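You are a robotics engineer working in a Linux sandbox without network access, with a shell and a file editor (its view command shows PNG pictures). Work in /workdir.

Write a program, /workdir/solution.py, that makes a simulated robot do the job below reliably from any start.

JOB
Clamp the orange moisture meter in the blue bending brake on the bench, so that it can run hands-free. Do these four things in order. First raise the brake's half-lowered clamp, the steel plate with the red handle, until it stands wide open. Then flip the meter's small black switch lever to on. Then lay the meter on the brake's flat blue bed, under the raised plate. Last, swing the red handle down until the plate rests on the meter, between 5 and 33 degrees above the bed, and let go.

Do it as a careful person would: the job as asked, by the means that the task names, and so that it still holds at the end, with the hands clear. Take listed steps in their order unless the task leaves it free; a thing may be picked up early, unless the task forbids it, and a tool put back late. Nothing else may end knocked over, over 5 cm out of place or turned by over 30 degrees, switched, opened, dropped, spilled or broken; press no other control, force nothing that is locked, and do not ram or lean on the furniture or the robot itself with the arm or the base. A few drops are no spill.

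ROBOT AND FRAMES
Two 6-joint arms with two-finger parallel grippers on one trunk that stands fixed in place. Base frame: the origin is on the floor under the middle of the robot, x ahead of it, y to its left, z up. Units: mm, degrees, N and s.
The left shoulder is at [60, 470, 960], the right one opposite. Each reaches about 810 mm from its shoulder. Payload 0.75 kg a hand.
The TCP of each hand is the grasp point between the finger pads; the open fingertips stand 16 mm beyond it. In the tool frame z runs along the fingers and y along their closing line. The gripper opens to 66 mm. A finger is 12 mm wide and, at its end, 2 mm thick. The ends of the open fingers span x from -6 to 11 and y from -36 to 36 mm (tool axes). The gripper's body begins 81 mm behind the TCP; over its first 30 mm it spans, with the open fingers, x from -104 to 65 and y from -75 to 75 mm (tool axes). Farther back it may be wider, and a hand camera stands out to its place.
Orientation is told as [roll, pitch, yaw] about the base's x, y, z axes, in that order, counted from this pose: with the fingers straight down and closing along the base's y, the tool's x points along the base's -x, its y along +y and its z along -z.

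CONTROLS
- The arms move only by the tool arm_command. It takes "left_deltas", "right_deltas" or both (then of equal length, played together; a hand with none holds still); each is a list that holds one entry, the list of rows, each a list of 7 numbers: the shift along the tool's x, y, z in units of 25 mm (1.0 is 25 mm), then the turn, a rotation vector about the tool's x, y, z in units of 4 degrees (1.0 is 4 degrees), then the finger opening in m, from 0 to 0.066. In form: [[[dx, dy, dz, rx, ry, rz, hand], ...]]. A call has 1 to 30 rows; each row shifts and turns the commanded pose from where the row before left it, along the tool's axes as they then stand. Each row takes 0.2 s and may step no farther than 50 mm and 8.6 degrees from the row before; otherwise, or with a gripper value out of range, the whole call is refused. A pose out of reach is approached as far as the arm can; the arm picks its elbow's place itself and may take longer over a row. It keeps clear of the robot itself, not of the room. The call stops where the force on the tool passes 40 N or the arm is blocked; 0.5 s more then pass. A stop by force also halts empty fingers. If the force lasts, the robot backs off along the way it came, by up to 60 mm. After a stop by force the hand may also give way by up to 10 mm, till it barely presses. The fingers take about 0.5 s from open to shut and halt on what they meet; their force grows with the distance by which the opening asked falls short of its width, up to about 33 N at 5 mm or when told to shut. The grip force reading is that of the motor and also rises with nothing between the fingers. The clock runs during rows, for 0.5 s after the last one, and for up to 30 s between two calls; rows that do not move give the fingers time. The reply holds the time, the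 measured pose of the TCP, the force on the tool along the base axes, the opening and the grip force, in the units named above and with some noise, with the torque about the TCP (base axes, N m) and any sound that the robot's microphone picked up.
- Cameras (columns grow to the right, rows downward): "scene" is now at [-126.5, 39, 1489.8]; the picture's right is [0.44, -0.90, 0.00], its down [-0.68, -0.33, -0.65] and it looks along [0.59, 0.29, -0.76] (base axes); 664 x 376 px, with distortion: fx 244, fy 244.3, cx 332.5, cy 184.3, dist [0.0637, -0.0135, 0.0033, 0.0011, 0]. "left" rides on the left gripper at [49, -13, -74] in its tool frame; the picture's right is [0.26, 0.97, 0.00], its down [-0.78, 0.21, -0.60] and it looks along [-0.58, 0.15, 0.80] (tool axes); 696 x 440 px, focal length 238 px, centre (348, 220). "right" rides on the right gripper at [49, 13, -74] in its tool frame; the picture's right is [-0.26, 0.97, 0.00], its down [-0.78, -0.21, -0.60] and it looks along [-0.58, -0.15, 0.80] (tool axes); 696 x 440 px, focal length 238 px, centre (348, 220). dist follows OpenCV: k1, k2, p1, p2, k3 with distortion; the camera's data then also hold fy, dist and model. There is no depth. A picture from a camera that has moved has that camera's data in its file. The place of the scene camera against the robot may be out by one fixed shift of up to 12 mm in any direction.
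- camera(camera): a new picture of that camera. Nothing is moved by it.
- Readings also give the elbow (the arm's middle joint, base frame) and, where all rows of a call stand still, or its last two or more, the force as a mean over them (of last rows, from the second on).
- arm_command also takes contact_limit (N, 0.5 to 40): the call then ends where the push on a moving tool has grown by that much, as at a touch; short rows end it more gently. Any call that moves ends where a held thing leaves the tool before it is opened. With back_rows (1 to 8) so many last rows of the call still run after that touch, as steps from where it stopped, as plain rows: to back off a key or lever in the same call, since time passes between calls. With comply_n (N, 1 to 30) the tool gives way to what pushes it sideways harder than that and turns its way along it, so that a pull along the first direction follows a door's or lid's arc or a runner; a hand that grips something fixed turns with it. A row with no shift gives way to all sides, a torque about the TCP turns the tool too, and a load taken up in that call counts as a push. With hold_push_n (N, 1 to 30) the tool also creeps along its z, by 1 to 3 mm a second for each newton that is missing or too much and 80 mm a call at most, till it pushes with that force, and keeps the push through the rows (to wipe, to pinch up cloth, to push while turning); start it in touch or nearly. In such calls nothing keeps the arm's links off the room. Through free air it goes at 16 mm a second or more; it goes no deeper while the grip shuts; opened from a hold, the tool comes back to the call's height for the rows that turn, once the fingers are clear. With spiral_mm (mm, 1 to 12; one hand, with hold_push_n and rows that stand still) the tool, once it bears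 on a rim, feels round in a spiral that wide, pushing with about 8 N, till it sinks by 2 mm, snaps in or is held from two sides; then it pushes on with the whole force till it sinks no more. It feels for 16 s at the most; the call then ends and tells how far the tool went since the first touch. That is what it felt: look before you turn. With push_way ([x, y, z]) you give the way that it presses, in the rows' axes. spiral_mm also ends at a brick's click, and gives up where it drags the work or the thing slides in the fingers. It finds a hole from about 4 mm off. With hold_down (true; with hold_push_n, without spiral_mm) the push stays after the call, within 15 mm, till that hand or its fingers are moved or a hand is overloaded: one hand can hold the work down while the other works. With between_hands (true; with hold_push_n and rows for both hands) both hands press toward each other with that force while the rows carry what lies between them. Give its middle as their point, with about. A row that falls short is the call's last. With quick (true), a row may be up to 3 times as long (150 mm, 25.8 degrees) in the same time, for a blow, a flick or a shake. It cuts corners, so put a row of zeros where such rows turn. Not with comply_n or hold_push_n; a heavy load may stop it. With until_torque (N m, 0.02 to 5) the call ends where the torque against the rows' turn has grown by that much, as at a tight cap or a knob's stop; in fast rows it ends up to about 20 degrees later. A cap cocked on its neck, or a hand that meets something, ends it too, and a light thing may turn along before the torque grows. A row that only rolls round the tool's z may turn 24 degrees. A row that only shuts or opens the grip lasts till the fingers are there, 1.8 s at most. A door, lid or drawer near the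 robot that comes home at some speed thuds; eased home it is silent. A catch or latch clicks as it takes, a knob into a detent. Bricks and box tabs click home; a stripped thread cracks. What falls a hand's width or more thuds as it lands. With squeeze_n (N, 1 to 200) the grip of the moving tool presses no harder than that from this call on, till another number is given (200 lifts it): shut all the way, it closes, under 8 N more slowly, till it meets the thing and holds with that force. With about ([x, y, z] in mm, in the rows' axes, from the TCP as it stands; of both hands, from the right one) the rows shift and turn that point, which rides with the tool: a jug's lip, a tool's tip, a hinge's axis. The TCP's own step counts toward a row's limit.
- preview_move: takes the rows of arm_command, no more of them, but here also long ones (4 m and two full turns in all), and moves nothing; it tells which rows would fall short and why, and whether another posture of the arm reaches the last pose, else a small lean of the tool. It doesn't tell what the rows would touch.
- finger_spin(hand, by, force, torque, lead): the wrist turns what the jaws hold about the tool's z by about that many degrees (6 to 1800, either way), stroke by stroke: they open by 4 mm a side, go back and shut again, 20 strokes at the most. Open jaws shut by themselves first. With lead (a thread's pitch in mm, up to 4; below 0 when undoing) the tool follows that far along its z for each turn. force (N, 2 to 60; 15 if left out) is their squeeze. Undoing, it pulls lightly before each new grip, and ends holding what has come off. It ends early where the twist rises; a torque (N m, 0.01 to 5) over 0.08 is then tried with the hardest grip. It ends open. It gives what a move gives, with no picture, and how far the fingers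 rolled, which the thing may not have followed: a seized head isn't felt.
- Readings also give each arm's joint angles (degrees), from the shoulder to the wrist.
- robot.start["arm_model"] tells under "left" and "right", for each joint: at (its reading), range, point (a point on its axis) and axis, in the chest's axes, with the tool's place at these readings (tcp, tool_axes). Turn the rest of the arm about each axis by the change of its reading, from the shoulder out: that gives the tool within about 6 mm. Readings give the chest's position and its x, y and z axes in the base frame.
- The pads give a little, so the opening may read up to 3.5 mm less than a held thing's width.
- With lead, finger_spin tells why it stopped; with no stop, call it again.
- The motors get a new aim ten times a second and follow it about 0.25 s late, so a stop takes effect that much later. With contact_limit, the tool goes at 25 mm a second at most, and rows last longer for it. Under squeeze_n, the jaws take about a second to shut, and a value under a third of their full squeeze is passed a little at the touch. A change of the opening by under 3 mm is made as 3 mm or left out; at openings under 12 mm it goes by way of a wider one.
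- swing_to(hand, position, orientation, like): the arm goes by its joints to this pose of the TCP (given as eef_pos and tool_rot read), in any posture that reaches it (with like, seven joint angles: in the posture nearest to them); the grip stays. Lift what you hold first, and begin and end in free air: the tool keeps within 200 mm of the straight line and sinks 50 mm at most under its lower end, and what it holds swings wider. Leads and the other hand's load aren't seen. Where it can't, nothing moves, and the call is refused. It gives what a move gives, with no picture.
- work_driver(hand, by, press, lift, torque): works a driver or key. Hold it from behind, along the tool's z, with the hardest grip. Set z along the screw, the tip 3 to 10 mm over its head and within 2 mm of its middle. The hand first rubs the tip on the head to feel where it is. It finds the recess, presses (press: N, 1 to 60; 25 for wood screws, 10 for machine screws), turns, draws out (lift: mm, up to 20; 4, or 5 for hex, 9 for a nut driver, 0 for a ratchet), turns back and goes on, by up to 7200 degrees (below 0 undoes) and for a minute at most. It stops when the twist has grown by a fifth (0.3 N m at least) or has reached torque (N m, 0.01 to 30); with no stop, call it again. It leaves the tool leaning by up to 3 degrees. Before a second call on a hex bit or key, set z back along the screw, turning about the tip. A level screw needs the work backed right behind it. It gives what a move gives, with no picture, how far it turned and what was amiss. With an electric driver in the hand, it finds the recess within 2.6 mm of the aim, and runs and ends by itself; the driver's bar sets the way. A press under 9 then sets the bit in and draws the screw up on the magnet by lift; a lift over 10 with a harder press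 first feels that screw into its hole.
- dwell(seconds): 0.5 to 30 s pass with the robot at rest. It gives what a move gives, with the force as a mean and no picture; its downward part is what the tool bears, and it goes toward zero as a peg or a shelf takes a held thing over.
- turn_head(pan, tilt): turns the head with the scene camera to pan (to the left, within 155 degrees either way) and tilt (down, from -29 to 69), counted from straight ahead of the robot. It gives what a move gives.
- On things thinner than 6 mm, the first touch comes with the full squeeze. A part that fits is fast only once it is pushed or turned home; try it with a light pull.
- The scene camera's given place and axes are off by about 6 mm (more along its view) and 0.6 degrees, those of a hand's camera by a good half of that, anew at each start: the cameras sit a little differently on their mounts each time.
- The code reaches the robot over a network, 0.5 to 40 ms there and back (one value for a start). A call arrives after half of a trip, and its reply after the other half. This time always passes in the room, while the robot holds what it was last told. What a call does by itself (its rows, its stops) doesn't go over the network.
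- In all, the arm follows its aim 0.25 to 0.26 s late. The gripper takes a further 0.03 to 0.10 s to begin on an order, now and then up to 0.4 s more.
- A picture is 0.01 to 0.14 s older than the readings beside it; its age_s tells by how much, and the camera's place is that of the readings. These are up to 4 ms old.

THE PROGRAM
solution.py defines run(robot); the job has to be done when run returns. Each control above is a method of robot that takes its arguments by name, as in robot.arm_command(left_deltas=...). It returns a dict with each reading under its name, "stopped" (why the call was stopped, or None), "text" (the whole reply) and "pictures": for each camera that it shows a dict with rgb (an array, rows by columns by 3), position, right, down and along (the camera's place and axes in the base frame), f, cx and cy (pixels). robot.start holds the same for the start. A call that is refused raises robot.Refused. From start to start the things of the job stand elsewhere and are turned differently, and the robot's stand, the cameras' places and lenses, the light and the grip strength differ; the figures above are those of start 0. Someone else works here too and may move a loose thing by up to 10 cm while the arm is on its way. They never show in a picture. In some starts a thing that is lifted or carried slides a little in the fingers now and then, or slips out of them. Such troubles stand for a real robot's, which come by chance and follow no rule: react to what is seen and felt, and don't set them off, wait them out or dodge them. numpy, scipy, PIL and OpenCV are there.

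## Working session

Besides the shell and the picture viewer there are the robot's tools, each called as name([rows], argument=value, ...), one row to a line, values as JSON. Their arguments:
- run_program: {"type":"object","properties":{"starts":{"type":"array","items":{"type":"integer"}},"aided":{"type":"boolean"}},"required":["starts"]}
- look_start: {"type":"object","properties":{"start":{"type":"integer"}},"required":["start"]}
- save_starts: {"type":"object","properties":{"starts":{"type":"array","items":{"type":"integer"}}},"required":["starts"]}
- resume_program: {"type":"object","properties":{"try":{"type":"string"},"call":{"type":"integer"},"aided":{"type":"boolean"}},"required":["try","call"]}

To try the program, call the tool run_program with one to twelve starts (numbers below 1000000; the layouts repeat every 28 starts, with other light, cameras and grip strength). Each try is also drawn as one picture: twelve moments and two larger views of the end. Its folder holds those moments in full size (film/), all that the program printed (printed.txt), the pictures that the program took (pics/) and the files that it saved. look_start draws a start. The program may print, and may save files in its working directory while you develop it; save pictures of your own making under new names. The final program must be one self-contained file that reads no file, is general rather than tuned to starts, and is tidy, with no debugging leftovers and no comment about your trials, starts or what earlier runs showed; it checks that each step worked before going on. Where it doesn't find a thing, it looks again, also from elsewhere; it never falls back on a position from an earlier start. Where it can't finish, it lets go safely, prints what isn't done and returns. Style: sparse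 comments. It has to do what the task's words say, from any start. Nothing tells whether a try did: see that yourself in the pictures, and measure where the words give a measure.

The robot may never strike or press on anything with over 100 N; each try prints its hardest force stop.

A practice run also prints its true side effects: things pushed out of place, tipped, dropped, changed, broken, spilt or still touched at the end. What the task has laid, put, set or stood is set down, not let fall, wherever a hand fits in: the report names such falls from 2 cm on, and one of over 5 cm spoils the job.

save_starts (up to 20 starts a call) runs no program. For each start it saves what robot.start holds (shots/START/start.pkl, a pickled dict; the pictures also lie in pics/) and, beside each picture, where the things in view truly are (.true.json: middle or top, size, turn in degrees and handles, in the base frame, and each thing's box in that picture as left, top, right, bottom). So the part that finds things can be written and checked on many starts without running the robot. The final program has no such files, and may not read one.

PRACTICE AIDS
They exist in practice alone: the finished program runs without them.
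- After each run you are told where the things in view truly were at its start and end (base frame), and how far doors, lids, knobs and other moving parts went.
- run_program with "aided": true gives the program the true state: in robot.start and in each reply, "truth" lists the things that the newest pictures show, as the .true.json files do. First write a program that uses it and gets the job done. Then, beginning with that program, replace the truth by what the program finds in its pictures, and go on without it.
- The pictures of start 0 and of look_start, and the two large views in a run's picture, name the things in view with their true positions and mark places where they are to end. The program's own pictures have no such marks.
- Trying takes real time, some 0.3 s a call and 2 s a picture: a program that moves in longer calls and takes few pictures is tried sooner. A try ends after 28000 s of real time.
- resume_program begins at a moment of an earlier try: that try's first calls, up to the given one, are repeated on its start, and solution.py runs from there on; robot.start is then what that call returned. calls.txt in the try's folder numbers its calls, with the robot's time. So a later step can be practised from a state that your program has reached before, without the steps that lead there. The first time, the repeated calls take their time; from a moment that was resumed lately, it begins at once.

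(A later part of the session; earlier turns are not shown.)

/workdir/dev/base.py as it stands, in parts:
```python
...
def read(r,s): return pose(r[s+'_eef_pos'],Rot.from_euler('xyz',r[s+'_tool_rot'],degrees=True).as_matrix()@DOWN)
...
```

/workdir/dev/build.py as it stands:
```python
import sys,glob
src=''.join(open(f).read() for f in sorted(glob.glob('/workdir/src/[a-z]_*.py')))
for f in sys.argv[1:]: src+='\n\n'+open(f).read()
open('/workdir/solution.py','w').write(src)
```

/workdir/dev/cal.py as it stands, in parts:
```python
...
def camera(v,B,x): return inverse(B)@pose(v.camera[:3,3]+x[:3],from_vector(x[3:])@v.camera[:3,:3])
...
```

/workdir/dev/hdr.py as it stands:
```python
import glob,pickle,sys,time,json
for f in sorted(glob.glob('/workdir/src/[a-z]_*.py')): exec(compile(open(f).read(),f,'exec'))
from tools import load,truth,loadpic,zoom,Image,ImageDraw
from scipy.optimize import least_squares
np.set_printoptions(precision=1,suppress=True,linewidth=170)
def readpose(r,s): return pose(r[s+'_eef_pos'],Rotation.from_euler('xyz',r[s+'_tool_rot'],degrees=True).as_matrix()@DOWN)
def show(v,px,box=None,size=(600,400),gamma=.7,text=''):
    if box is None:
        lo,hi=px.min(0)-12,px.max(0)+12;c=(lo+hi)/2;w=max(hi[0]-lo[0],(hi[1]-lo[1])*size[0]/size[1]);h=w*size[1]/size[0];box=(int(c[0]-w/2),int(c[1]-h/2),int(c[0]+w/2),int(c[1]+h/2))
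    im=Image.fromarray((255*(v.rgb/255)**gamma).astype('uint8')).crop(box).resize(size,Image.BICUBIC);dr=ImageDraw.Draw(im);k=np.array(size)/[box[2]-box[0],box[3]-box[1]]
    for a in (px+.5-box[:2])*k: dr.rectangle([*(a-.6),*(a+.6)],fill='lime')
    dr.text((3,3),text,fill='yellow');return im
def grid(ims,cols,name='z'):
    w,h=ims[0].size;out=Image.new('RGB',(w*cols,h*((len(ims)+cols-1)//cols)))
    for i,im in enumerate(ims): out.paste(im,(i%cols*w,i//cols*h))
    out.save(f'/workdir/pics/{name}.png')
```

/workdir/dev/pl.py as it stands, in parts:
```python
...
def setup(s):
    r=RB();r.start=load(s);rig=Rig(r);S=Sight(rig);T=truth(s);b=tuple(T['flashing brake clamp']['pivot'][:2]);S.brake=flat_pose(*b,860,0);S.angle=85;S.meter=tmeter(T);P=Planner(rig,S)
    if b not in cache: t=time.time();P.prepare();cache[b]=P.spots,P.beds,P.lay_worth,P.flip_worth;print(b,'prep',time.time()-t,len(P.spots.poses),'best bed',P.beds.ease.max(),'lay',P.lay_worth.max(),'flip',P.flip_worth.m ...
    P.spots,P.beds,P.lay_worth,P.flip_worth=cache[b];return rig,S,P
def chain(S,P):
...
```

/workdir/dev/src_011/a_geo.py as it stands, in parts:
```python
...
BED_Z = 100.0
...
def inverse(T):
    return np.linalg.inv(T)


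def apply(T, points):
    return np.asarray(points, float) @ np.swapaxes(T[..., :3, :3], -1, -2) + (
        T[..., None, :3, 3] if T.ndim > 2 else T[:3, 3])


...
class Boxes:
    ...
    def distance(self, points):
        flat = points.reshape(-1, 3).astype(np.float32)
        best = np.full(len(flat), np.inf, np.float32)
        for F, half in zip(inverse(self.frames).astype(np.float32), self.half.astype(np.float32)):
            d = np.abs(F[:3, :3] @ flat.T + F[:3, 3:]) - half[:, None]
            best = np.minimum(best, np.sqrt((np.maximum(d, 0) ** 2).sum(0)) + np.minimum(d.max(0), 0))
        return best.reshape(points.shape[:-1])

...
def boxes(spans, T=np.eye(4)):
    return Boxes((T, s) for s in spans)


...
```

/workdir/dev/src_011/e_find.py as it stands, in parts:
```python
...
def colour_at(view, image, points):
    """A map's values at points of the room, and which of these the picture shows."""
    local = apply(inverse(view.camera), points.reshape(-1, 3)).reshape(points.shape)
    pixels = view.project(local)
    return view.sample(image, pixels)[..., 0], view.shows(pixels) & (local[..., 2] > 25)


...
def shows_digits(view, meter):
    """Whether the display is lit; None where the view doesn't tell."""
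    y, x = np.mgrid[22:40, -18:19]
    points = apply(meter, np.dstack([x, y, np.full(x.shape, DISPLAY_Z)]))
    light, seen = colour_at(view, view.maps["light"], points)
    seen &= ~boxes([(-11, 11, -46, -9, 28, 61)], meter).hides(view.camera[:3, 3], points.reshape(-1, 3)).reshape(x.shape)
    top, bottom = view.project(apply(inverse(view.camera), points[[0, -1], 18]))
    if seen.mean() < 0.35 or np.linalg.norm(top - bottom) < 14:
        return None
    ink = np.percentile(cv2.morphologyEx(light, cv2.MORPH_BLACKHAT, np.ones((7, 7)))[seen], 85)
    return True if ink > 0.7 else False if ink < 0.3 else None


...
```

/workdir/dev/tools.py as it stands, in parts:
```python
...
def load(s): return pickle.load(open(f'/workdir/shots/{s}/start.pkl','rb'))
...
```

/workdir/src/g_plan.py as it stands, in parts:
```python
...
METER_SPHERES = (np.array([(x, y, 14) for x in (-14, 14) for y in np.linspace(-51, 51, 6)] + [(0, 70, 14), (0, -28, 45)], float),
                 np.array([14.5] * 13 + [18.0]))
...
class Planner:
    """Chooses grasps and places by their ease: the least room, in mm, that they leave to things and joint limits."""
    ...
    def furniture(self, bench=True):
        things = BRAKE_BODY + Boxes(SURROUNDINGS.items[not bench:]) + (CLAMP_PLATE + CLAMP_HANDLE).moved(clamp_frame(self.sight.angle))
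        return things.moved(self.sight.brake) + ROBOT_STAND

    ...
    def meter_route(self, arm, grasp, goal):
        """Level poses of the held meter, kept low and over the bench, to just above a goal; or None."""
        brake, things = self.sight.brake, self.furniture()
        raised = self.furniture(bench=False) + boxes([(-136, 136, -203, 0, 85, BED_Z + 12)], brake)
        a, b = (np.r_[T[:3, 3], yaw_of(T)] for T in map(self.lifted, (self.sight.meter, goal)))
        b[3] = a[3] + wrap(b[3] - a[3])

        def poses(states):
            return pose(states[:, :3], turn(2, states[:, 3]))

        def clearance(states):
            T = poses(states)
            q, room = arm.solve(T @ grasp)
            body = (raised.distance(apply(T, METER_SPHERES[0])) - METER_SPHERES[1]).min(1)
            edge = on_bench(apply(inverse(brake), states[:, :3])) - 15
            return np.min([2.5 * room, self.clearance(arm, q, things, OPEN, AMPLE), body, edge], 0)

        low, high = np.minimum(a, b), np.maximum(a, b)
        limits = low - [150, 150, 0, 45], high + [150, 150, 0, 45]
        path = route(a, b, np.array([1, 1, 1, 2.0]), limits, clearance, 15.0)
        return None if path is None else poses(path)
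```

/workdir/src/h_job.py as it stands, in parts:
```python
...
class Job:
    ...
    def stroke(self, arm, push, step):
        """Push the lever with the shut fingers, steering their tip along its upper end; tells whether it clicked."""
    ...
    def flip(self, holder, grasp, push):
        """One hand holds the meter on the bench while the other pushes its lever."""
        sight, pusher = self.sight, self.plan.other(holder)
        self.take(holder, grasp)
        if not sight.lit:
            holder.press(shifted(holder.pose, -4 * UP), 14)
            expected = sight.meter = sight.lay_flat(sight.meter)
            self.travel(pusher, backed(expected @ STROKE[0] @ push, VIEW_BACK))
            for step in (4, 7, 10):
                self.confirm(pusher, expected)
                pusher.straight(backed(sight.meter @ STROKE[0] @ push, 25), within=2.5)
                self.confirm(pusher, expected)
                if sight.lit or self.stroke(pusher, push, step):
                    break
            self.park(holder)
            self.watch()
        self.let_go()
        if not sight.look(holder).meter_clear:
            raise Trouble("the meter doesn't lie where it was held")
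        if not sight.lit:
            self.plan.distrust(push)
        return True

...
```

```bash
cd /workdir && python3 - <<'E'
def sub(f,a,b):
    s=open(f).read();assert s.count(a)==1,(f,a,s.count(a));open(f,'w').write(s.replace(a,b))
F='src/e_find.py';J='src/h_job.py'
sub(F,'''    ink = np.percentile(cv2.morphologyEx(light, cv2.MORPH_BLACKHAT, np.ones((7, 7)))[seen], 85)
    return True if ink > 0.7 else False if ink < 0.3 else None
''','''    ink = cv2.morphologyEx(light, cv2.MORPH_BLACKHAT, np.ones((7, 7)))[seen]
    glare = np.percentile(colour_at(view, view.rgb[..., 1], points)[0][seen], 95) > 230
    return True if np.percentile(ink, 85) > 0.7 else False if np.percentile(ink, 95) < 0.3 and not glare else None
''')
sub(J,'''                if sight.lit or self.stroke(pusher, push, step):
                    break
''','''                sight.lit = sight.lit or self.stroke(pusher, push, step)
                if sight.lit:
                    break
''')
E
sed -n '140,150p' runs/012_start21/calls.txt | cut -c1-200; dev/s.sh 010_start7 | grep -B5 -A12 -m1 'held thing left' | cut -c1-220; python3 - <<'E'
import pickle,numpy as np
np.set_printoptions(precision=2,suppress=True)
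L=pickle.load(open('/workdir/runs/012_start21/log.pkl','rb'))
print(np.array(L[145][1]['left_deltas'][0]))
for t in L[151][2]['truth']:
    if 'meter' in t['name']: print(t)
E
```

```text
140 215.3 s arm_command
141 215.3 s camera
142 217.8 s arm_command
143 217.8 s camera
144 220.3 s arm_command
145 220.3 s camera
146 223.1 s arm_command
147 223.8 s arm_command
148 225.7 s arm_command
149 228.6 s arm_command
150 235.2 s arm_command
119 r n 7 t 217.2 at [395.6 -12. 906.5] F [-13 -10 4] o 65.9 
120 LOOK r [ 0.2 -0.2 -0.2 -0. 0.3 0.1] be 89/0.87 br 179/0.65 me 144/0.76 di 67/0.92 a85.1 (-213.2,-225.0,0.0|-0.3) tcp [ 1.4 -32.6 44.7] t60 ON TRUE (-213.0,-225.5,0.0|0.0) tilt0 sw25
121 r n 9 t 219.7 at [396. 11.1 881.5] F [-11 -12 5] o 65.9 
122 r n 5 t 221.4 at [396.4 11.9 881.5] F [-11 -11 4] o 55.4 
123 LOOK r held [-0.4 -0.6 -0.5 -0.1 -0.2 -0.1] be 72/0.90 br 127/0.60 me 123/0.65 di 91/0.89 a85.1 (-211.9,-225.4,0.3|-0.8) tcp [ 0.3 -8.6 19.2] t60 ON TRUE (-211.0,-224.5,0.0|0.0) tilt0 sw25
124 r n 13 t 224.5 at [398.7 7.5 913.2] F [-2 0 0] o 10.9 STOP 9 (right hand): the held thing left the tool; the commanded pose is now the stopped in row 9 (right hand)=the held thing left the tool; the commanded pose is
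124 !! carry Trouble('the meter slipped out of the fingers')
124 == let_go right
125 r n 1 t 225.2 at [397.9 7.5 913.2] F [-11 -9 0] o 10.9 
126 r n 5 t 227.1 at [398.5 7.9 913.8] F [-5 -5 2] o 65.5 
127 r n 8 t 229.2 at [395.9 -12.5 926.1] F [14 13 -7] o 65.5 
128 r n 9 t 231.6 at [394.1 -55. 954.4] F [15 12 -5] o 65.5 
129 r n 23 t 236.7 at [ 189.8 -404.6 1155.6] F [ 6 4 10] o 65.5 
129 == find_meter
130 SURVEY True be 51/0.77 br 207/0.78 cl 92/0.79 me 25/0.69 di 10/0.86 a84.6 (-209.5,-230.0,0.0|-2.9) TRUE (-209.3,-229.5,0.0|-3.0) tilt0 sw25
130 == carry right g-10 t60 c+1 (-60.0,-146.0,100.0|-30.0)
130 == take right g-10 t60 c+1
131 r n 24 t 244.9 at [394.6 -59.1 921.4] F [-9 -8 3] o 65.5 
[[-0.02  0.11 -0.03 -0.02 -0.07  0.17  0.  ]
 [-0.03  0.09 -0.09 -0.05 -0.09  0.22  0.  ]
 [-0.03  0.08 -0.11 -0.08 -0.07  0.22  0.  ]
 [-0.08  0.04 -0.13 -0.14  0.    0.24  0.  ]
 [-0.05  0.07 -0.12 -0.12  0.    0.21  0.  ]
 [-0.04  0.07 -0.11 -0.12  0.    0.21  0.  ]
 [-0.04  0.07 -0.11 -0.12  0.    0.2   0.  ]
 [-0.04  0.07 -0.11 -0.11  0.    0.2   0.  ]
 [-0.04  0.07 -0.1  -0.11  0.    0.19  0.  ]
 [-0.04  0.07 -0.1  -0.11  0.    0.19  0.  ]
 [-0.03  0.07 -0.1  -0.1   0.    0.18  0.  ]
 [-0.03  0.07 -0.09 -0.1   0.    0.18  0.  ]
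 [-0.03  0.06 -0.09 -0.1   0.    0.18  0.  ]
 [-0.03  0.06 -0.09 -0.1  -0.    0.17  0.  ]
 [-0.03  0.06 -0.08 -0.09  0.    0.17  0.  ]
 [-0.03  0.06 -0.08 -0.09  0.    0.16  0.  ]
 [ 0.    0.    0.    0.    0.    0.    0.  ]]
{'name': 'moisture meter power switch', 'centre': [356.0, 68.0, 888.0], 'handles': [[349.0, 62.0, 888.0]], 'moves': 'turns', 'axis': [0.0, 0.0, -1.0], 'pivot': [368.0, 77.0, 888.0], 'now': 50.0, 'shut_open': [0.0, 50.0]}
{'name': 'moisture meter', 'centre': [345.0, 107.0, 888.0], 'size': [56.0, 143.0, 28.0], 'yaw': -125.0, 'tilt': 90, 'foot_top_z': [860.0, 916.0]}
```

```bash
cd /workdir && cat > dev/drop.py <<'E'
import numpy as np
from scipy.spatial.transform import Rotation
def run(robot):
    s=robot.start;R=Rotation.from_euler('xyz',s['left_tool_rot'],degrees=True).as_matrix()@np.diag([-1.,1,-1])
    d=R.T@np.array(WAY,float)/25/20
    r=robot.arm_command(left_deltas=[[[*d,0,0,0,0.0]]*20])
    print(r['stopped'],r['left_eef_pos'],r['left_opening'])
    robot.dwell(seconds=1.5)
    for t in robot.camera(camera='left').get('truth',[]):
        if t['name']=='moisture meter': print(t)
E
mk(){ (echo "WAY=$1"; cat dev/drop.py) > solution.py; }; mk "(-20,-30,40)"
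```

```text
(no output)
```

resume_program(try="012_start21", call=145, aided=true)

```text
start 21: the program ran to its end; ended at 225 s after 3 calls; force stops 0; side effects: meter was dropped, not set down; moisture meter was let fall 11 cm into its place; picture: runs/013_start21/film.png
truly, at the start (base frame, mm): flashing brake clamp middle [570.0, 220.0, 1035.0], turned to 35.0 degrees (shut 0.0, open 85.0); moisture meter power switch middle [366.0, 21.0, 904.0], turned to -0.0 degrees (shut 0.0, open 50.0); moisture meter middle [379.0, 60.0, 874.0], turned -19.0 degrees; flashing brake bed top [570.0, 155.0, 960.0], turned 0.0 degrees; emergency light cord middle [565.0, 463.0, 1117.0]; anchors tilt bin middle [487.0, 317.0, 1321.0], turned to -0.0 degrees (shut 0.0, open 42.0); duct fan wheel middle [577.0, 670.0, 960.0], turned to -0.0 degrees (shut 0.0, open 360.0); barb tees tilt bin middle [612.0, 317.0, 1321.0], turned to -0.0 degrees (shut 0.0, open 42.0)
truly, at the end (base frame, mm): flashing brake clamp middle [570.0, 284.0, 1066.0], turned to 85.0 degrees (shut 0.0, open 85.0); moisture meter power switch middle [352.0, 91.0, 907.0], turned to 50.0 degrees (shut 0.0, open 50.0); moisture meter middle [362.0, 118.0, 878.0], turned -14.0 degrees; flashing brake bed top [570.0, 155.0, 960.0], turned 0.0 degrees; flashing brake apron lever middle [633.0, 106.0, 957.0], turned to -0.0 degrees (shut 0.0, open 92.0); anchors tilt bin middle [487.0, 317.0, 1321.0], turned to -0.0 degrees (shut 0.0, open 42.0)
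truly, parts that move: flashing brake clamp turns from 0 (shut) to 85 (open) degrees: 35 at the start, 34 to 85 on the way, 85 at the end; moisture meter power switch turns from 0 (shut) to 50 (open) degrees: -0 at the start, -0 to 50 on the way, 50 at the end; anchors tilt bin turns from 0 (shut) to 42 (open) degrees: -0 at the start, -0 to -0 on the way, -0 at the end; duct fan wheel turns from 0 (shut) to 360 (open) degrees: -0 at the start, -0 to -0 on the way, -0 at the end; barb tees tilt bin turns from 0 (shut) to 42 (open) degrees: -0 at the start, -0 to -0 on the way, -0 at the end; flashing brake apron lever turns from 0 (shut) to 92 (open) degrees: -0 at the start, -0 to -0 on the way, -0 at the end; clamps tilt bin turns from 0 (shut) to 42 (open) degrees: -0 at the start, -0 to -0 on the way, -0 at the end
stopped in row 9 (left hand): the held thing left the tool; the commanded pose is now the measured one [352.6, 111.2, 995.3] 0.0
{'name': 'moisture meter', 'centre': [362.0, 118.0, 878.0], 'size': [56.0, 143.0, 28.0], 'yaw': -14.0, 'tilt': 6, 'foot_top_z': [860.0, 897.0]}
```

```bash
cd /workdir && (echo "WAY=(-30,-60,30)"; cat dev/drop.py) > solution.py
```

```text
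(no output)
```

resume_program(try="012_start21", call=145, aided=true)

```text
start 21: the program ran to its end; ended at 225 s after 3 calls; force stops 0; side effects: meter was dropped, not set down; moisture meter was let fall 11 cm into its place; picture: runs/014_start21/film.png
truly, at the start (base frame, mm): flashing brake clamp middle [570.0, 220.0, 1035.0], turned to 35.0 degrees (shut 0.0, open 85.0); moisture meter power switch middle [366.0, 21.0, 904.0], turned to -0.0 degrees (shut 0.0, open 50.0); moisture meter middle [379.0, 60.0, 874.0], turned -19.0 degrees; flashing brake bed top [570.0, 155.0, 960.0], turned 0.0 degrees; emergency light cord middle [565.0, 463.0, 1117.0]; anchors tilt bin middle [487.0, 317.0, 1321.0], turned to -0.0 degrees (shut 0.0, open 42.0); duct fan wheel middle [577.0, 670.0, 960.0], turned to -0.0 degrees (shut 0.0, open 360.0); barb tees tilt bin middle [612.0, 317.0, 1321.0], turned to -0.0 degrees (shut 0.0, open 42.0)
truly, at the end (base frame, mm): flashing brake clamp middle [570.0, 284.0, 1066.0], turned to 85.0 degrees (shut 0.0, open 85.0); moisture meter power switch middle [345.0, 86.0, 904.0], turned to 50.0 degrees (shut 0.0, open 50.0); moisture meter middle [351.0, 114.0, 874.0], turned -13.0 degrees; flashing brake bed top [570.0, 155.0, 960.0], turned 0.0 degrees; flashing brake apron lever middle [633.0, 106.0, 957.0], turned to -0.0 degrees (shut 0.0, open 92.0); anchors tilt bin middle [487.0, 317.0, 1321.0], turned to -0.0 degrees (shut 0.0, open 42.0)
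truly, parts that move: flashing brake clamp turns from 0 (shut) to 85 (open) degrees: 35 at the start, 35 to 85 on the way, 85 at the end; moisture meter power switch turns from 0 (shut) to 50 (open) degrees: -0 at the start, -0 to 50 on the way, 50 at the end; anchors tilt bin turns from 0 (shut) to 42 (open) degrees: -0 at the start, -0 to -0 on the way, -0 at the end; duct fan wheel turns from 0 (shut) to 360 (open) degrees: -0 at the start, -0 to -0 on the way, -0 at the end; barb tees tilt bin turns from 0 (shut) to 42 (open) degrees: -0 at the start, -0 to -0 on the way, -0 at the end; flashing brake apron lever turns from 0 (shut) to 92 (open) degrees: -0 at the start, -0 to -0 on the way, -0 at the end
stopped in row 10 (left hand): the held thing left the tool; the commanded pose is now the measured one [347.0, 96.7, 992.7] 0.0
{'name': 'moisture meter', 'centre': [351.0, 114.0, 874.0], 'size': [56.0, 143.0, 28.0], 'yaw': -13.0, 'tilt': 0, 'foot_top_z': [860.0, 888.0]}
```

```bash
cd /workdir && (echo "WAY=(10,-50,50)"; cat dev/drop.py) > solution.py
```

```text
(no output)
```

resume_program(try="012_start21", call=145, aided=true)

```text
start 21: the program ran to its end; ended at 225 s after 3 calls; force stops 0; side effects: meter was dropped, not set down; moisture meter was let fall 9 cm into its place; picture: runs/015_start21/film.png
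truly, at the start (base frame, mm): flashing brake clamp middle [570.0, 220.0, 1035.0], turned to 35.0 degrees (shut 0.0, open 85.0); moisture meter power switch middle [366.0, 21.0, 904.0], turned to -0.0 degrees (shut 0.0, open 50.0); moisture meter middle [379.0, 60.0, 874.0], turned -19.0 degrees; flashing brake bed top [570.0, 155.0, 960.0], turned 0.0 degrees; emergency light cord middle [565.0, 463.0, 1117.0]; anchors tilt bin middle [487.0, 317.0, 1321.0], turned to -0.0 degrees (shut 0.0, open 42.0); duct fan wheel middle [577.0, 670.0, 960.0], turned to -0.0 degrees (shut 0.0, open 360.0); barb tees tilt bin middle [612.0, 317.0, 1321.0], turned to -0.0 degrees (shut 0.0, open 42.0)
truly, at the end (base frame, mm): flashing brake clamp middle [570.0, 284.0, 1066.0], turned to 85.0 degrees (shut 0.0, open 85.0); moisture meter power switch middle [305.0, 115.0, 888.0], turned to 50.0 degrees (shut 0.0, open 50.0); moisture meter middle [341.0, 133.0, 888.0], turned 165.0 degrees; flashing brake bed top [570.0, 155.0, 960.0], turned 0.0 degrees; flashing brake apron lever middle [633.0, 106.0, 957.0], turned to -0.0 degrees (shut 0.0, open 92.0); anchors tilt bin middle [487.0, 317.0, 1321.0], turned to -0.0 degrees (shut 0.0, open 42.0)
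truly, parts that move: flashing brake clamp turns from 0 (shut) to 85 (open) degrees: 35 at the start, 35 to 85 on the way, 85 at the end; moisture meter power switch turns from 0 (shut) to 50 (open) degrees: -0 at the start, -0 to 50 on the way, 50 at the end; anchors tilt bin turns from 0 (shut) to 42 (open) degrees: -0 at the start, -0 to -0 on the way, -0 at the end; duct fan wheel turns from 0 (shut) to 360 (open) degrees: -0 at the start, -0 to -0 on the way, -0 at the end; barb tees tilt bin turns from 0 (shut) to 42 (open) degrees: -0 at the start, -0 to -0 on the way, -0 at the end; flashing brake apron lever turns from 0 (shut) to 92 (open) degrees: -0 at the start, -0 to -0 on the way, -0 at the end
stopped in row 7 (left hand): the held thing left the tool; the commanded pose is now the measured one [364.0, 106.7, 995.4] 0.0
{'name': 'moisture meter', 'centre': [341.0, 133.0, 888.0], 'size': [56.0, 143.0, 28.0], 'yaw': 165.0, 'tilt': 90, 'foot_top_z': [860.0, 916.0]}
```

```bash
cd /workdir && (echo "WAY=(70,-10,60)"; cat dev/drop.py) > solution.py
```

```text
(no output)
```

resume_program(try="012_start21", call=145, aided=true)

```text
start 21: the program ran to its end; ended at 224 s after 3 calls; force stops 0; side effects: meter on the floor; meter was dropped, not set down; picture: runs/016_start21/film.png
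truly, at the start (base frame, mm): flashing brake clamp middle [570.0, 220.0, 1035.0], turned to 35.0 degrees (shut 0.0, open 85.0); moisture meter power switch middle [366.0, 21.0, 904.0], turned to -0.0 degrees (shut 0.0, open 50.0); moisture meter middle [379.0, 60.0, 874.0], turned -19.0 degrees; flashing brake bed top [570.0, 155.0, 960.0], turned 0.0 degrees; emergency light cord middle [565.0, 463.0, 1117.0]; anchors tilt bin middle [487.0, 317.0, 1321.0], turned to -0.0 degrees (shut 0.0, open 42.0); duct fan wheel middle [577.0, 670.0, 960.0], turned to -0.0 degrees (shut 0.0, open 360.0); barb tees tilt bin middle [612.0, 317.0, 1321.0], turned to -0.0 degrees (shut 0.0, open 42.0)
truly, at the end (base frame, mm): flashing brake clamp middle [570.0, 284.0, 1066.0], turned to 85.0 degrees (shut 0.0, open 85.0); flashing brake bed top [570.0, 155.0, 960.0], turned 0.0 degrees; flashing brake apron lever middle [633.0, 106.0, 957.0], turned to -0.0 degrees (shut 0.0, open 92.0); anchors tilt bin middle [487.0, 317.0, 1321.0], turned to -0.0 degrees (shut 0.0, open 42.0); barb tees tilt bin middle [612.0, 317.0, 1321.0], turned to -0.0 degrees (shut 0.0, open 42.0)
truly, parts that move: flashing brake clamp turns from 0 (shut) to 85 (open) degrees: 35 at the start, 35 to 85 on the way, 85 at the end; moisture meter power switch turns from 0 (shut) to 50 (open) degrees: -0 at the start, -0 to 50 on the way, 49.6 at the end; anchors tilt bin turns from 0 (shut) to 42 (open) degrees: -0 at the start, -0 to -0 on the way, -0 at the end; duct fan wheel turns from 0 (shut) to 360 (open) degrees: -0 at the start, -0 to -0 on the way, -0 at the end; barb tees tilt bin turns from 0 (shut) to 42 (open) degrees: -0 at the start, -0 to -0 on the way, -0 at the end; flashing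 brake apron lever turns from 0 (shut) to 92 (open) degrees: -0 at the start, -0 to -0 on the way, -0 at the end
stopped in row 6 (left hand): the held thing left the tool; the commanded pose is now the measured one [379.2, 119.7, 995.8] 0.0
{'name': 'moisture meter', 'centre': [-437.0, 577.0, 14.0], 'size': [56.0, 143.0, 28.0], 'yaw': -171.0, 'tilt': 0, 'foot_top_z': [0.0, 28.0]}
```

```bash
cd /workdir && python3 - <<'E'
def sub(f,a,b):
    s=open(f).read();assert s.count(a)==1,(f,a,s.count(a));open(f,'w').write(s.replace(a,b))
P='src/g_plan.py'
sub(P,'''        """Level poses of the held meter, kept low and over the bench, to just above a goal; or None."""
        brake, things = self.sight.brake, self.furniture()
        raised = self.furniture(bench=False) + boxes([(-136, 136, -203, 0, 85, BED_Z + 12)], brake)
''','''        """Level poses of the held meter to just above a goal, or None. It stays over the bench and rises well beside the brake."""
        brake, things, raised = self.sight.brake, self.furniture(), self.furniture(bench=False)
        overhang = boxes([(-165, 165, -210, 0, 62, BED_Z + 12)], brake)
''')
sub(P,'''            body = (raised.distance(apply(T, METER_SPHERES[0])) - METER_SPHERES[1]).min(1)
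''','''            centres = apply(T, METER_SPHERES[0])
            body = (raised.distance(centres) - METER_SPHERES[1]).min(1)
            case = (overhang.distance(centres) - METER_SPHERES[1])[:, :-1].min(1)
''')
sub(P,'''body, edge], 0)''','''body, case, edge], 0)''')
E
cd dev; cat > pm.py <<'E'
exec(open('pl.py').read().split("if __name__")[0])
foot=boxes([(-155,155,-147,-115,-999,999),(-130,130,-197,13,-999,999)])
_mr=Planner.meter_route
def mr(self,arm,g,goal):
    t=time.time();p=_mr(self,arm,g,goal);t=time.time()-t
    if p is not None and goal[2,3]>900:
        L=inverse(self.sight.brake)@p;d=(foot.distance(apply(L,METER_SPHERES[0]))-METER_SPHERES[1])[:,:-1].min(1);z=L[:,2,3]
        self.note='dist@z50,80,100,115,125: '+' '.join('%.0f'%d[np.argmax(z>h)] for h in(50,80,100,115,125))+' t%.1f'%t
    return p
Planner.meter_route=mr
for s in range(28):
    rig,S,P=setup(s);P.note='';c=chain(S,P);print(s,c.count('x'),len(c),c[-1],P.note)
E
python3 pm.py
```

```text
(570.0, 235.0) prep 1.4068937301635742 146 best bed 11.136048484201583 lay 11.129749727230447 flip 14.117534847493214
0 0 4 r g-10 t55 c+1 e14/14 n42>(-40,-146,100|-30) q3=47 dist@z50,80,100,115,125: 45 51 54 54 55 t0.3
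(570.0, 185.0) prep 1.5192983150482178 146 best bed 14.083720011720505 lay 14.083720011720505 flip 16.992282713614077
1 0 4 r g-10 t44 c+1 e17/17 n38>(-40,-146,100|-25) q3=47 dist@z50,80,100,115,125: 29 26 25 27 29 t0.4
2 0 5 r g-22 t50 c+1 e15/15 n45>(-50,-146,100|-25) q3=48 dist@z50,80,100,115,125: 39 37 36 35 35 t0.5
3 0 4 r g-36 t44 c+1 e16/17 n40>(-60,-146,100|-25) q3=49 dist@z50,80,100,115,125: 42 38 37 30 21 t0.2
4 0 4 r g-10 t55 c+1 e14/14 n42>(-40,-146,100|-30) q3=48 dist@z50,80,100,115,125: 45 51 54 54 55 t0.3
5 0 5 r g-22 t50 c+1 e15/15 n45>(-50,-146,100|-25) q3=48 dist@z50,80,100,115,125: 39 37 36 35 35 t0.5
6 0 5 r g-22 t50 c+1 e15/15 n39>(-50,-146,100|-55) q3=47 dist@z50,80,100,115,125: 33 31 29 27 26 t0.2
(620.0, 235.0) prep 1.050307035446167 146 best bed 8.100351573606627 lay 8.100351573606627 flip 11.006876106094321
7 0 4 r g-22 t60 c+1 e12/11 n41>(-40,-146,100|-35) q3=43 dist@z50,80,100,115,125: 45 51 54 54 55 t0.4
8 0 4 r g-22 t50 c+1 e15/15 n45>(-50,-146,100|-25) q3=48 dist@z50,80,100,115,125: 39 37 36 35 35 t0.5
9 0 4 r g-22 t50 c+1 e15/15 n45>(-50,-146,100|-25) q3=48 dist@z50,80,100,115,125: 39 37 36 35 35 t0.5
10 0 4 r g-36 t44 c+1 e16/17 n40>(-60,-146,100|-25) q3=49 dist@z50,80,100,115,125: 42 38 37 30 21 t0.1
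11 0 4 r g-22 t50 c+1 e15/15 n45>(-50,-146,100|-25) q3=48 dist@z50,80,100,115,125: 39 37 36 35 35 t0.5
12 0 4 r g-10 t44 c+1 e17/17 n38>(-40,-146,100|-25) q3=47 dist@z50,80,100,115,125: 29 26 25 27 29 t0.4
13 1 7 r g-22 t60 c+1 e12/11 n41>(-40,-146,100|-35) q3=43 dist@z50,80,100,115,125: 46 41 40 39 38 t0.3
(570.0, 285.0) prep 1.3090405464172363 146 best bed 15.317155639273555 lay 15.317155639273555 flip 15.759428579374257
14 0 4 l g2 t30 c+1 e14/18 n35>(-60,-138,100|-60) q3=58 dist@z50,80,100,115,125: 38 27 23 18 16 t0.2
15 0 4 r g-22 t50 c+1 e15/15 n45>(-50,-146,100|-25) q3=48 dist@z50,80,100,115,125: 39 37 36 35 35 t0.5
16 0 5 r g-22 t50 c+1 e15/15 n39>(-50,-146,100|-55) q3=47 dist@z50,80,100,115,125: 33 31 29 27 26 t0.2
17 0 4 r g-36 t44 c+1 e16/17 n40>(-60,-146,100|-25) q3=49 dist@z50,80,100,115,125: 42 38 37 30 21 t0.2
(620.0, 185.0) prep 1.1308159828186035 146 best bed 11.49231348824356 lay 11.49231348824356 flip 13.537621917904309
18 0 4 r g-36 t44 c+1 e16/17 n37>(-60,-146,100|-25) q3=48 dist@z50,80,100,115,125: 42 38 37 40 48 t0.2
19 0 4 r g-22 t50 c+1 e15/15 n45>(-50,-146,100|-25) q3=48 dist@z50,80,100,115,125: 39 37 36 35 35 t0.5
20 0 4 r g-10 t44 c+1 e17/17 n38>(-40,-146,100|-25) q3=47 dist@z50,80,100,115,125: 29 26 25 27 29 t0.4
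21 0 4 l g2 t30 c+1 e14/18 n35>(-60,-138,100|-60) q3=58 dist@z50,80,100,115,125: 38 27 23 18 16 t0.2
22 0 5 r g-10 t44 c+1 e17/17 n64>(-40,-146,100|-60) q3=47 dist@z50,80,100,115,125: 41 46 47 41 34 t0.2
23 0 4 r g-22 t38 c+1 e18/18 n40>(-60,-146,100|-25) q3=51 dist@z50,80,100,115,125: 42 38 37 30 21 t0.1
24 0 5 r g-22 t60 c+1 e12/11 n41>(-40,-146,100|-35) q3=43 dist@z50,80,100,115,125: 45 51 54 54 55 t0.3
25 0 5 r g-10 t44 c+1 e17/17 n64>(-40,-146,100|-60) q3=47 dist@z50,80,100,115,125: 41 46 47 41 34 t0.2
26 0 3 r g-36 t38 c+1 e18/18 n45>(-50,-146,100|-25) q3=54 dist@z50,80,100,115,125: 43 52 51 45 45 t0.2
27 0 5 r g-10 t44 c+1 e17/17 n74>(-40,-146,100|-60) q3=47 dist@z50,80,100,115,125: 72 59 46 39 32 t0.3
```

```bash
cd /workdir && python3 dev/build.py dev/log.py && python3 -c "import ast;ast.parse(open('solution.py').read())" && grep -n "overhang\|glare" src/*.py | cut -c1-150
```

```text
src/e_find.py:115:    glare = np.percentile(colour_at(view, view.rgb[..., 1], points)[0][seen], 95) > 230
src/e_find.py:116:    return True if np.percentile(ink, 85) > 0.7 else False if np.percentile(ink, 95) < 0.3 and not glare else None
src/g_plan.py:207:        overhang = boxes([(-165, 165, -210, 0, 62, BED_Z + 12)], brake)
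src/g_plan.py:219:            case = (overhang.distance(centres) - METER_SPHERES[1])[:, :-1].min(1)
```

run_program(starts=[42,21,17,19,20,23,25,27], aided=true)

```text
start 42: the program ran to its end; ended at 272 s after 160 calls; force stops 0; side effects: none; picture: runs/017_start42/film.png
truly, at the start (base frame, mm): flashing brake clamp middle [570.0, 220.0, 1035.0], turned to 35.0 degrees (shut 0.0, open 85.0); moisture meter power switch middle [355.0, 73.0, 904.0], turned to -0.0 degrees (shut 0.0, open 50.0); moisture meter middle [361.0, 113.0, 874.0], turned -8.0 degrees; flashing brake bed top [570.0, 155.0, 960.0], turned 0.0 degrees; emergency light cord middle [565.0, 463.0, 1117.0]; anchors tilt bin middle [487.0, 317.0, 1321.0], turned to -0.0 degrees (shut 0.0, open 42.0); duct fan wheel middle [577.0, 670.0, 960.0], turned to -0.0 degrees (shut 0.0, open 360.0); barb tees tilt bin middle [612.0, 317.0, 1321.0], turned to -0.0 degrees (shut 0.0, open 42.0)
truly, at the end (base frame, mm): flashing brake clamp middle [570.0, 207.0, 1013.0], turned to 17.9 degrees (shut 0.0, open 85.0); moisture meter power switch middle [500.0, 137.0, 1004.0], turned to 49.9 degrees (shut 0.0, open 50.0); moisture meter middle [525.0, 151.0, 974.0], turned -60.0 degrees; anchors tilt bin middle [487.0, 317.0, 1321.0], turned to -0.0 degrees (shut 0.0, open 42.0)
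truly, parts that move: flashing brake clamp turns from 0 (shut) to 85 (open) degrees: 35 at the start, 17.9 to 85 on the way, 17.9 at the end; moisture meter power switch turns from 0 (shut) to 50 (open) degrees: -0 at the start, -0 to 49.9 on the way, 49.9 at the end; anchors tilt bin turns from 0 (shut) to 42 (open) degrees: -0 at the start, -0 to -0 on the way, -0 at the end; duct fan wheel turns from 0 (shut) to 360 (open) degrees: -0 at the start, -0 to -0 on the way, -0 at the end; barb tees tilt bin turns from 0 (shut) to 42 (open) degrees: -0 at the start, -0 to -0 on the way, -0 at the end; flashing brake apron lever turns from 0 (shut) to 92 (open) degrees: -0 at the start, -0 to -0 on the way, -0 at the end; clamps tilt bin turns from 0 (shut) to 42 (open) degrees: -0 at the start, -0 to -0 on the way, -0 at the end; flashing strip leg turns from 0 (shut) to 110 (open) degrees: 0 at the start, 0 to 0 on the way, 0 at the end
Done: the meter is on, and the plate rests on it at 18 degrees.

start 21: the program ran to its end; ended at 268 s after 161 calls; force stops 0; side effects: none; picture: runs/017_start21/film.png
truly, at the start (base frame, mm): flashing brake clamp middle [570.0, 220.0, 1035.0], turned to 35.0 degrees (shut 0.0, open 85.0); moisture meter power switch middle [366.0, 21.0, 904.0], turned to -0.0 degrees (shut 0.0, open 50.0); moisture meter middle [379.0, 60.0, 874.0], turned -19.0 degrees; flashing brake bed top [570.0, 155.0, 960.0], turned 0.0 degrees; emergency light cord middle [565.0, 463.0, 1117.0]; anchors tilt bin middle [487.0, 317.0, 1321.0], turned to -0.0 degrees (shut 0.0, open 42.0); duct fan wheel middle [577.0, 670.0, 960.0], turned to -0.0 degrees (shut 0.0, open 360.0); barb tees tilt bin middle [612.0, 317.0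, 1321.0], turned to -0.0 degrees (shut 0.0, open 42.0)
truly, at the end (base frame, mm): flashing brake clamp middle [570.0, 207.0, 1013.0], turned to 17.9 degrees (shut 0.0, open 85.0); moisture meter power switch middle [531.0, 137.0, 1004.0], turned to 49.9 degrees (shut 0.0, open 50.0); moisture meter middle [556.0, 151.0, 974.0], turned -60.0 degrees; flashing brake bed top [570.0, 155.0, 960.0], turned 0.0 degrees; anchors tilt bin middle [487.0, 317.0, 1321.0], turned to -0.0 degrees (shut 0.0, open 42.0)
truly, parts that move: flashing brake clamp turns from 0 (shut) to 85 (open) degrees: 35 at the start, 17.9 to 85 on the way, 17.9 at the end; moisture meter power switch turns from 0 (shut) to 50 (open) degrees: -0 at the start, -0 to 49.9 on the way, 49.9 at the end; anchors tilt bin turns from 0 (shut) to 42 (open) degrees: -0 at the start, -0 to -0 on the way, -0 at the end; duct fan wheel turns from 0 (shut) to 360 (open) degrees: -0 at the start, -0 to -0 on the way, -0 at the end; barb tees tilt bin turns from 0 (shut) to 42 (open) degrees: -0 at the start, -0 to -0 on the way, -0 at the end; flashing brake apron lever turns from 0 (shut) to 92 (open) degrees: -0 at the start, -0 to -0 on the way, -0 at the end; clamps tilt bin turns from 0 (shut) to 42 (open) degrees: -0 at the start, -0 to -0 on the way, -0 at the end; flashing strip leg turns from 0 (shut) to 110 (open) degrees: 0 at the start, 0 to 0 on the way, 0 at the end
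Done: the meter is on, and the plate rests on it at 17 degrees.

start 17: the program ran to its end; ended at 351 s after 210 calls; force stops 0; side effects: none; picture: runs/017_start17/film.png
truly, at the start (base frame, mm): flashing brake clamp middle [570.0, 170.0, 1035.0], turned to 35.0 degrees (shut 0.0, open 85.0); moisture meter power switch middle [366.0, 31.0, 904.0], turned to -0.0 degrees (shut 0.0, open 50.0); moisture meter middle [359.0, 71.0, 874.0], turned 11.0 degrees; flashing brake bed top [570.0, 105.0, 960.0], turned 0.0 degrees; emergency light cord middle [565.0, 413.0, 1117.0]; anchors tilt bin middle [487.0, 267.0, 1321.0], turned to -0.0 degrees (shut 0.0, open 42.0); duct fan wheel middle [577.0, 620.0, 960.0], turned to -0.0 degrees (shut 0.0, open 360.0); barb tees tilt bin middle [612.0, 267.0, 1321.0], turned to -0.0 degrees (shut 0.0, open 42.0)
truly, at the end (base frame, mm): flashing brake clamp middle [570.0, 157.0, 1014.0], turned to 18.2 degrees (shut 0.0, open 85.0); moisture meter power switch middle [492.0, 88.0, 1004.0], turned to 50.0 degrees (shut 0.0, open 50.0); moisture meter middle [516.0, 102.0, 974.0], turned -60.0 degrees; flashing brake bed top [570.0, 105.0, 960.0], turned 0.0 degrees; anchors tilt bin middle [487.0, 267.0, 1321.0], turned to -0.0 degrees (shut 0.0, open 42.0)
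truly, parts that move: flashing brake clamp turns from 0 (shut) to 85 (open) degrees: 35 at the start, 18.2 to 85 on the way, 18.2 at the end; moisture meter power switch turns from 0 (shut) to 50 (open) degrees: -0 at the start, -0 to 50 on the way, 50 at the end; anchors tilt bin turns from 0 (shut) to 42 (open) degrees: -0 at the start, -0 to -0 on the way, -0 at the end; duct fan wheel turns from 0 (shut) to 360 (open) degrees: -0 at the start, -0 to -0 on the way, -0 at the end; barb tees tilt bin turns from 0 (shut) to 42 (open) degrees: -0 at the start, -0 to -0 on the way, -0 at the end; flashing brake apron lever turns from 0 (shut) to 92 (open) degrees: -0 at the start, -0 to -0 on the way, -0 at the end; clamps tilt bin turns from 0 (shut) to 42 (open) degrees: -0 at the start, -0 to -0 on the way, -0 at the end; flashing strip leg turns from 0 (shut) to 110 (open) degrees: 0 at the start, 0 to 0 on the way, 0 at the end
Trying again: the meter isn't where it was.
Done: the meter is on, and the plate rests on it at 18 degrees.

start 19: the program ran to its end; ended at 317 s after 171 calls; force stops 0; side effects: none; picture: runs/017_start19/film.png
truly, at the start (base frame, mm): flashing brake clamp middle [570.0, 170.0, 1035.0], turned to 35.0 degrees (shut 0.0, open 85.0); moisture meter power switch middle [445.0, 6.0, 904.0], turned to -0.0 degrees (shut 0.0, open 50.0); moisture meter middle [406.0, -6.0, 874.0], turned 107.0 degrees; flashing brake bed top [570.0, 105.0, 960.0], turned 0.0 degrees; emergency light cord middle [565.0, 413.0, 1117.0]; anchors tilt bin middle [487.0, 267.0, 1321.0], turned to -0.0 degrees (shut 0.0, open 42.0); duct fan wheel middle [577.0, 620.0, 960.0], turned to -0.0 degrees (shut 0.0, open 360.0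); barb tees tilt bin middle [612.0, 267.0, 1321.0], turned to -0.0 degrees (shut 0.0, open 42.0)
truly, at the end (base frame, mm): flashing brake clamp middle [570.0, 157.0, 1015.0], turned to 18.9 degrees (shut 0.0, open 85.0); moisture meter power switch middle [501.0, 69.0, 1004.0], turned to 50.0 degrees (shut 0.0, open 50.0); moisture meter middle [514.0, 94.0, 974.0], turned -25.0 degrees; flashing brake bed top [570.0, 105.0, 960.0], turned 0.0 degrees; anchors tilt bin middle [487.0, 267.0, 1321.0], turned to -0.0 degrees (shut 0.0, open 42.0)
truly, parts that move: flashing brake clamp turns from 0 (shut) to 85 (open) degrees: 35 at the start, 18.9 to 85 on the way, 18.9 at the end; moisture meter power switch turns from 0 (shut) to 50 (open) degrees: -0 at the start, -0 to 50 on the way, 50 at the end; anchors tilt bin turns from 0 (shut) to 42 (open) degrees: -0 at the start, -0 to -0 on the way, -0 at the end; duct fan wheel turns from 0 (shut) to 360 (open) degrees: -0 at the start, -0 to -0 on the way, -0 at the end; barb tees tilt bin turns from 0 (shut) to 42 (open) degrees: -0 at the start, -0 to -0 on the way, -0 at the end; flashing brake apron lever turns from 0 (shut) to 92 (open) degrees: -0 at the start, -0 to -0 on the way, -0 at the end; clamps tilt bin turns from 0 (shut) to 42 (open) degrees: -0 at the start, -0 to -0 on the way, -0 at the end; flashing strip leg turns from 0 (shut) to 110 (open) degrees: 0 at the start, 0 to 0 on the way, 0 at the end
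Trying again: the meter isn't where it was.
Done: the meter is on, and the plate rests on it at 19 degrees.

start 20: the program ran to its end; ended at 273 s after 148 calls; force stops 0; side effects: none; picture: runs/017_start20/film.png
truly, at the start (base frame, mm): flashing brake clamp middle [570.0, 120.0, 1035.0], turned to 35.0 degrees (shut 0.0, open 85.0); moisture meter power switch middle [417.0, -77.0, 904.0], turned to -0.0 degrees (shut 0.0, open 50.0); moisture meter middle [449.0, -52.0, 874.0], turned -52.0 degrees; flashing brake bed top [570.0, 55.0, 960.0], turned 0.0 degrees; emergency light cord middle [565.0, 363.0, 1117.0]; anchors tilt bin middle [488.0, 217.0, 1321.0], turned to -0.0 degrees (shut 0.0, open 42.0); duct fan wheel middle [577.0, 570.0, 960.0], turned to -0.0 degrees (shut 0.0, open 360.0); duct fan power switch middle [580.0, 686.0, 907.0], turned to -0.0 degrees (shut 0.0, open 50.0); barb tees tilt bin middle [612.0, 217.0, 1321.0], turned to -0.0 degrees (shut 0.0, open 42.0)
truly, at the end (base frame, mm): flashing brake clamp middle [570.0, 108.0, 1015.0], turned to 19.0 degrees (shut 0.0, open 85.0); moisture meter power switch middle [513.0, 19.0, 1004.0], turned to 49.8 degrees (shut 0.0, open 50.0); moisture meter middle [525.0, 44.0, 974.0], turned -26.0 degrees; flashing brake bed top [570.0, 55.0, 960.0], turned 0.0 degrees; anchors tilt bin middle [488.0, 217.0, 1321.0], turned to -0.0 degrees (shut 0.0, open 42.0)
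truly, parts that move: flashing brake clamp turns from 0 (shut) to 85 (open) degrees: 35 at the start, 19 to 85 on the way, 19 at the end; moisture meter power switch turns from 0 (shut) to 50 (open) degrees: -0 at the start, -0 to 49.8 on the way, 49.8 at the end; anchors tilt bin turns from 0 (shut) to 42 (open) degrees: -0 at the start, -0 to -0 on the way, -0 at the end; duct fan wheel turns from 0 (shut) to 360 (open) degrees: -0 at the start, -0 to -0 on the way, -0 at the end; duct fan power switch turns from 0 (shut) to 50 (open) degrees: -0 at the start, -0 to -0 on the way, -0 at the end; barb tees tilt bin turns from 0 (shut) to 42 (open) degrees: -0 at the start, -0 to -0 on the way, -0 at the end; flashing brake apron lever turns from 0 (shut) to 92 (open) degrees: -0 at the start, -0 to -0 on the way, -0 at the end; clamps tilt bin turns from 0 (shut) to 42 (open) degrees: -0 at the start, -0 to -0 on the way, -0 at the end
Trying again: the meter isn't where it was.
Done: the meter is on, and the plate rests on it at 18 degrees.

start 23: the program ran to its end; ended at 252 s after 136 calls; force stops 0; side effects: none; picture: runs/017_start23/film.png
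truly, at the start (base frame, mm): flashing brake clamp middle [570.0, 120.0, 1035.0], turned to 35.0 degrees (shut 0.0, open 85.0); moisture meter power switch middle [427.0, -77.0, 904.0], turned to -0.0 degrees (shut 0.0, open 50.0); moisture meter middle [429.0, -37.0, 874.0], turned -3.0 degrees; flashing brake bed top [570.0, 55.0, 960.0], turned 0.0 degrees; emergency light cord middle [565.0, 363.0, 1117.0]; anchors tilt bin middle [488.0, 217.0, 1321.0], turned to -0.0 degrees (shut 0.0, open 42.0); duct fan wheel middle [577.0, 570.0, 960.0], turned to -0.0 degrees (shut 0.0, open 360.0); barb tees tilt bin middle [612.0, 217.0, 1321.0], turned to -0.0 degrees (shut 0.0, open 42.0); duct fan power switch middle [580.0, 686.0, 907.0], turned to -0.0 degrees (shut 0.0, open 50.0)
truly, at the end (base frame, mm): flashing brake clamp middle [570.0, 108.0, 1015.0], turned to 19.1 degrees (shut 0.0, open 85.0); moisture meter power switch middle [501.0, 19.0, 1004.0], turned to 49.8 degrees (shut 0.0, open 50.0); moisture meter middle [513.0, 45.0, 974.0], turned -25.0 degrees; flashing brake bed top [570.0, 55.0, 960.0], turned 0.0 degrees; anchors tilt bin middle [488.0, 217.0, 1321.0], turned to -0.0 degrees (shut 0.0, open 42.0)
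truly, parts that move: flashing brake clamp turns from 0 (shut) to 85 (open) degrees: 35 at the start, 19.1 to 85 on the way, 19.1 at the end; moisture meter power switch turns from 0 (shut) to 50 (open) degrees: -0 at the start, -0 to 49.8 on the way, 49.8 at the end; anchors tilt bin turns from 0 (shut) to 42 (open) degrees: -0 at the start, -0 to -0 on the way, -0 at the end; duct fan wheel turns from 0 (shut) to 360 (open) degrees: -0 at the start, -0 to -0 on the way, -0 at the end; barb tees tilt bin turns from 0 (shut) to 42 (open) degrees: -0 at the start, -0 to -0 on the way, -0 at the end; duct fan power switch turns from 0 (shut) to 50 (open) degrees: -0 at the start, -0 to -0 on the way, -0 at the end; flashing brake apron lever turns from 0 (shut) to 92 (open) degrees: -0 at the start, -0 to -0 on the way, -0 at the end; clamps tilt bin turns from 0 (shut) to 42 (open) degrees: -0 at the start, -0 to -0 on the way, -0 at the end
Done: the meter is on, and the plate rests on it at 19 degrees.

start 25: the program ran to its end; ended at 307 s after 165 calls; force stops 0; side effects: none; picture: runs/017_start25/film.png
truly, at the start (base frame, mm): flashing brake clamp middle [570.0, 120.0, 1035.0], turned to 35.0 degrees (shut 0.0, open 85.0); moisture meter power switch middle [359.0, -69.0, 904.0], turned to -0.0 degrees (shut 0.0, open 50.0); moisture meter middle [392.0, -46.0, 874.0], turned -56.0 degrees; flashing brake bed top [570.0, 55.0, 960.0], turned 0.0 degrees; emergency light cord middle [565.0, 363.0, 1117.0]; duct fan wheel middle [577.0, 570.0, 960.0], turned to -0.0 degrees (shut 0.0, open 360.0); anchors tilt bin middle [488.0, 217.0, 1321.0], turned to -0.0 degrees (shut 0.0, open 42.0); duct fan power switch middle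 [580.0, 686.0, 907.0], turned to -0.0 degrees (shut 0.0, open 50.0); barb tees tilt bin middle [612.0, 217.0, 1321.0], turned to -0.0 degrees (shut 0.0, open 42.0)
truly, at the end (base frame, mm): flashing brake clamp middle [570.0, 106.0, 1011.0], turned to 16.3 degrees (shut 0.0, open 85.0); moisture meter power switch middle [503.0, 29.0, 1004.0], turned to 50.0 degrees (shut 0.0, open 50.0); moisture meter middle [528.0, 43.0, 974.0], turned -60.0 degrees; flashing brake bed top [570.0, 55.0, 960.0], turned 0.0 degrees; anchors tilt bin middle [488.0, 217.0, 1321.0], turned to -0.0 degrees (shut 0.0, open 42.0)
truly, parts that move: flashing brake clamp turns from 0 (shut) to 85 (open) degrees: 35 at the start, 16.3 to 85 on the way, 16.3 at the end; moisture meter power switch turns from 0 (shut) to 50 (open) degrees: -0 at the start, -0 to 50 on the way, 50 at the end; duct fan wheel turns from 0 (shut) to 360 (open) degrees: -0 at the start, -0 to -0 on the way, -0 at the end; anchors tilt bin turns from 0 (shut) to 42 (open) degrees: -0 at the start, -0 to -0 on the way, -0 at the end; duct fan power switch turns from 0 (shut) to 50 (open) degrees: -0 at the start, -0 to -0 on the way, -0 at the end; barb tees tilt bin turns from 0 (shut) to 42 (open) degrees: -0 at the start, -0 to -0 on the way, -0 at the end; flashing brake apron lever turns from 0 (shut) to 92 (open) degrees: -0 at the start, -0 to -0 on the way, -0 at the end; clamps tilt bin turns from 0 (shut) to 42 (open) degrees: -0 at the start, -0 to -0 on the way, -0 at the end
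Done: the meter is on, and the plate rests on it at 16 degrees.

start 27: the program ran to its end; ended at 329 s after 187 calls; force stops 0; side effects: none; picture: runs/017_start27/film.png
truly, at the start (base frame, mm): flashing brake clamp middle [570.0, 120.0, 1035.0], turned to 35.0 degrees (shut 0.0, open 85.0); moisture meter power switch middle [378.0, 1.0, 904.0], turned to -0.0 degrees (shut 0.0, open 50.0); moisture meter middle [416.0, -13.0, 874.0], turned -110.0 degrees; flashing brake bed top [570.0, 55.0, 960.0], turned 0.0 degrees; emergency light cord middle [565.0, 363.0, 1117.0]; duct fan wheel middle [577.0, 570.0, 960.0], turned to -0.0 degrees (shut 0.0, open 360.0); anchors tilt bin middle [488.0, 217.0, 1321.0], turned to -0.0 degrees (shut 0.0, open 42.0); duct fan power switch middle [580.0, 686.0, 907.0], turned to -0.0 degrees (shut 0.0, open 50.0); barb tees tilt bin middle [612.0, 217.0, 1321.0], turned to -0.0 degrees (shut 0.0, open 42.0)
truly, at the end (base frame, mm): flashing brake clamp middle [570.0, 106.0, 1010.0], turned to 15.7 degrees (shut 0.0, open 85.0); moisture meter power switch middle [514.0, 26.0, 1004.0], turned to 50.0 degrees (shut 0.0, open 50.0); moisture meter middle [538.0, 40.0, 974.0], turned -60.0 degrees; flashing brake bed top [570.0, 55.0, 960.0], turned 0.0 degrees; anchors tilt bin middle [488.0, 217.0, 1321.0], turned to -0.0 degrees (shut 0.0, open 42.0); duct fan wheel middle [577.0, 570.0, 960.0], turned to -0.0 degrees (shut 0.0, open 360.0)
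truly, parts that move: flashing brake clamp turns from 0 (shut) to 85 (open) degrees: 35 at the start, 15.7 to 85 on the way, 15.7 at the end; moisture meter power switch turns from 0 (shut) to 50 (open) degrees: -0 at the start, -0 to 50 on the way, 50 at the end; duct fan wheel turns from 0 (shut) to 360 (open) degrees: -0 at the start, -0 to -0 on the way, -0 at the end; anchors tilt bin turns from 0 (shut) to 42 (open) degrees: -0 at the start, -0 to -0 on the way, -0 at the end; duct fan power switch turns from 0 (shut) to 50 (open) degrees: -0 at the start, -0 to -0 on the way, -0 at the end; barb tees tilt bin turns from 0 (shut) to 42 (open) degrees: -0 at the start, -0 to -0 on the way, -0 at the end; flashing brake apron lever turns from 0 (shut) to 92 (open) degrees: -0 at the start, -0 to -0 on the way, -0 at the end; clamps tilt bin turns from 0 (shut) to 42 (open) degrees: -0 at the start, -0 to -0 on the way, -0 at the end
Done: the meter is on, and the plate rests on it at 16 degrees.
```

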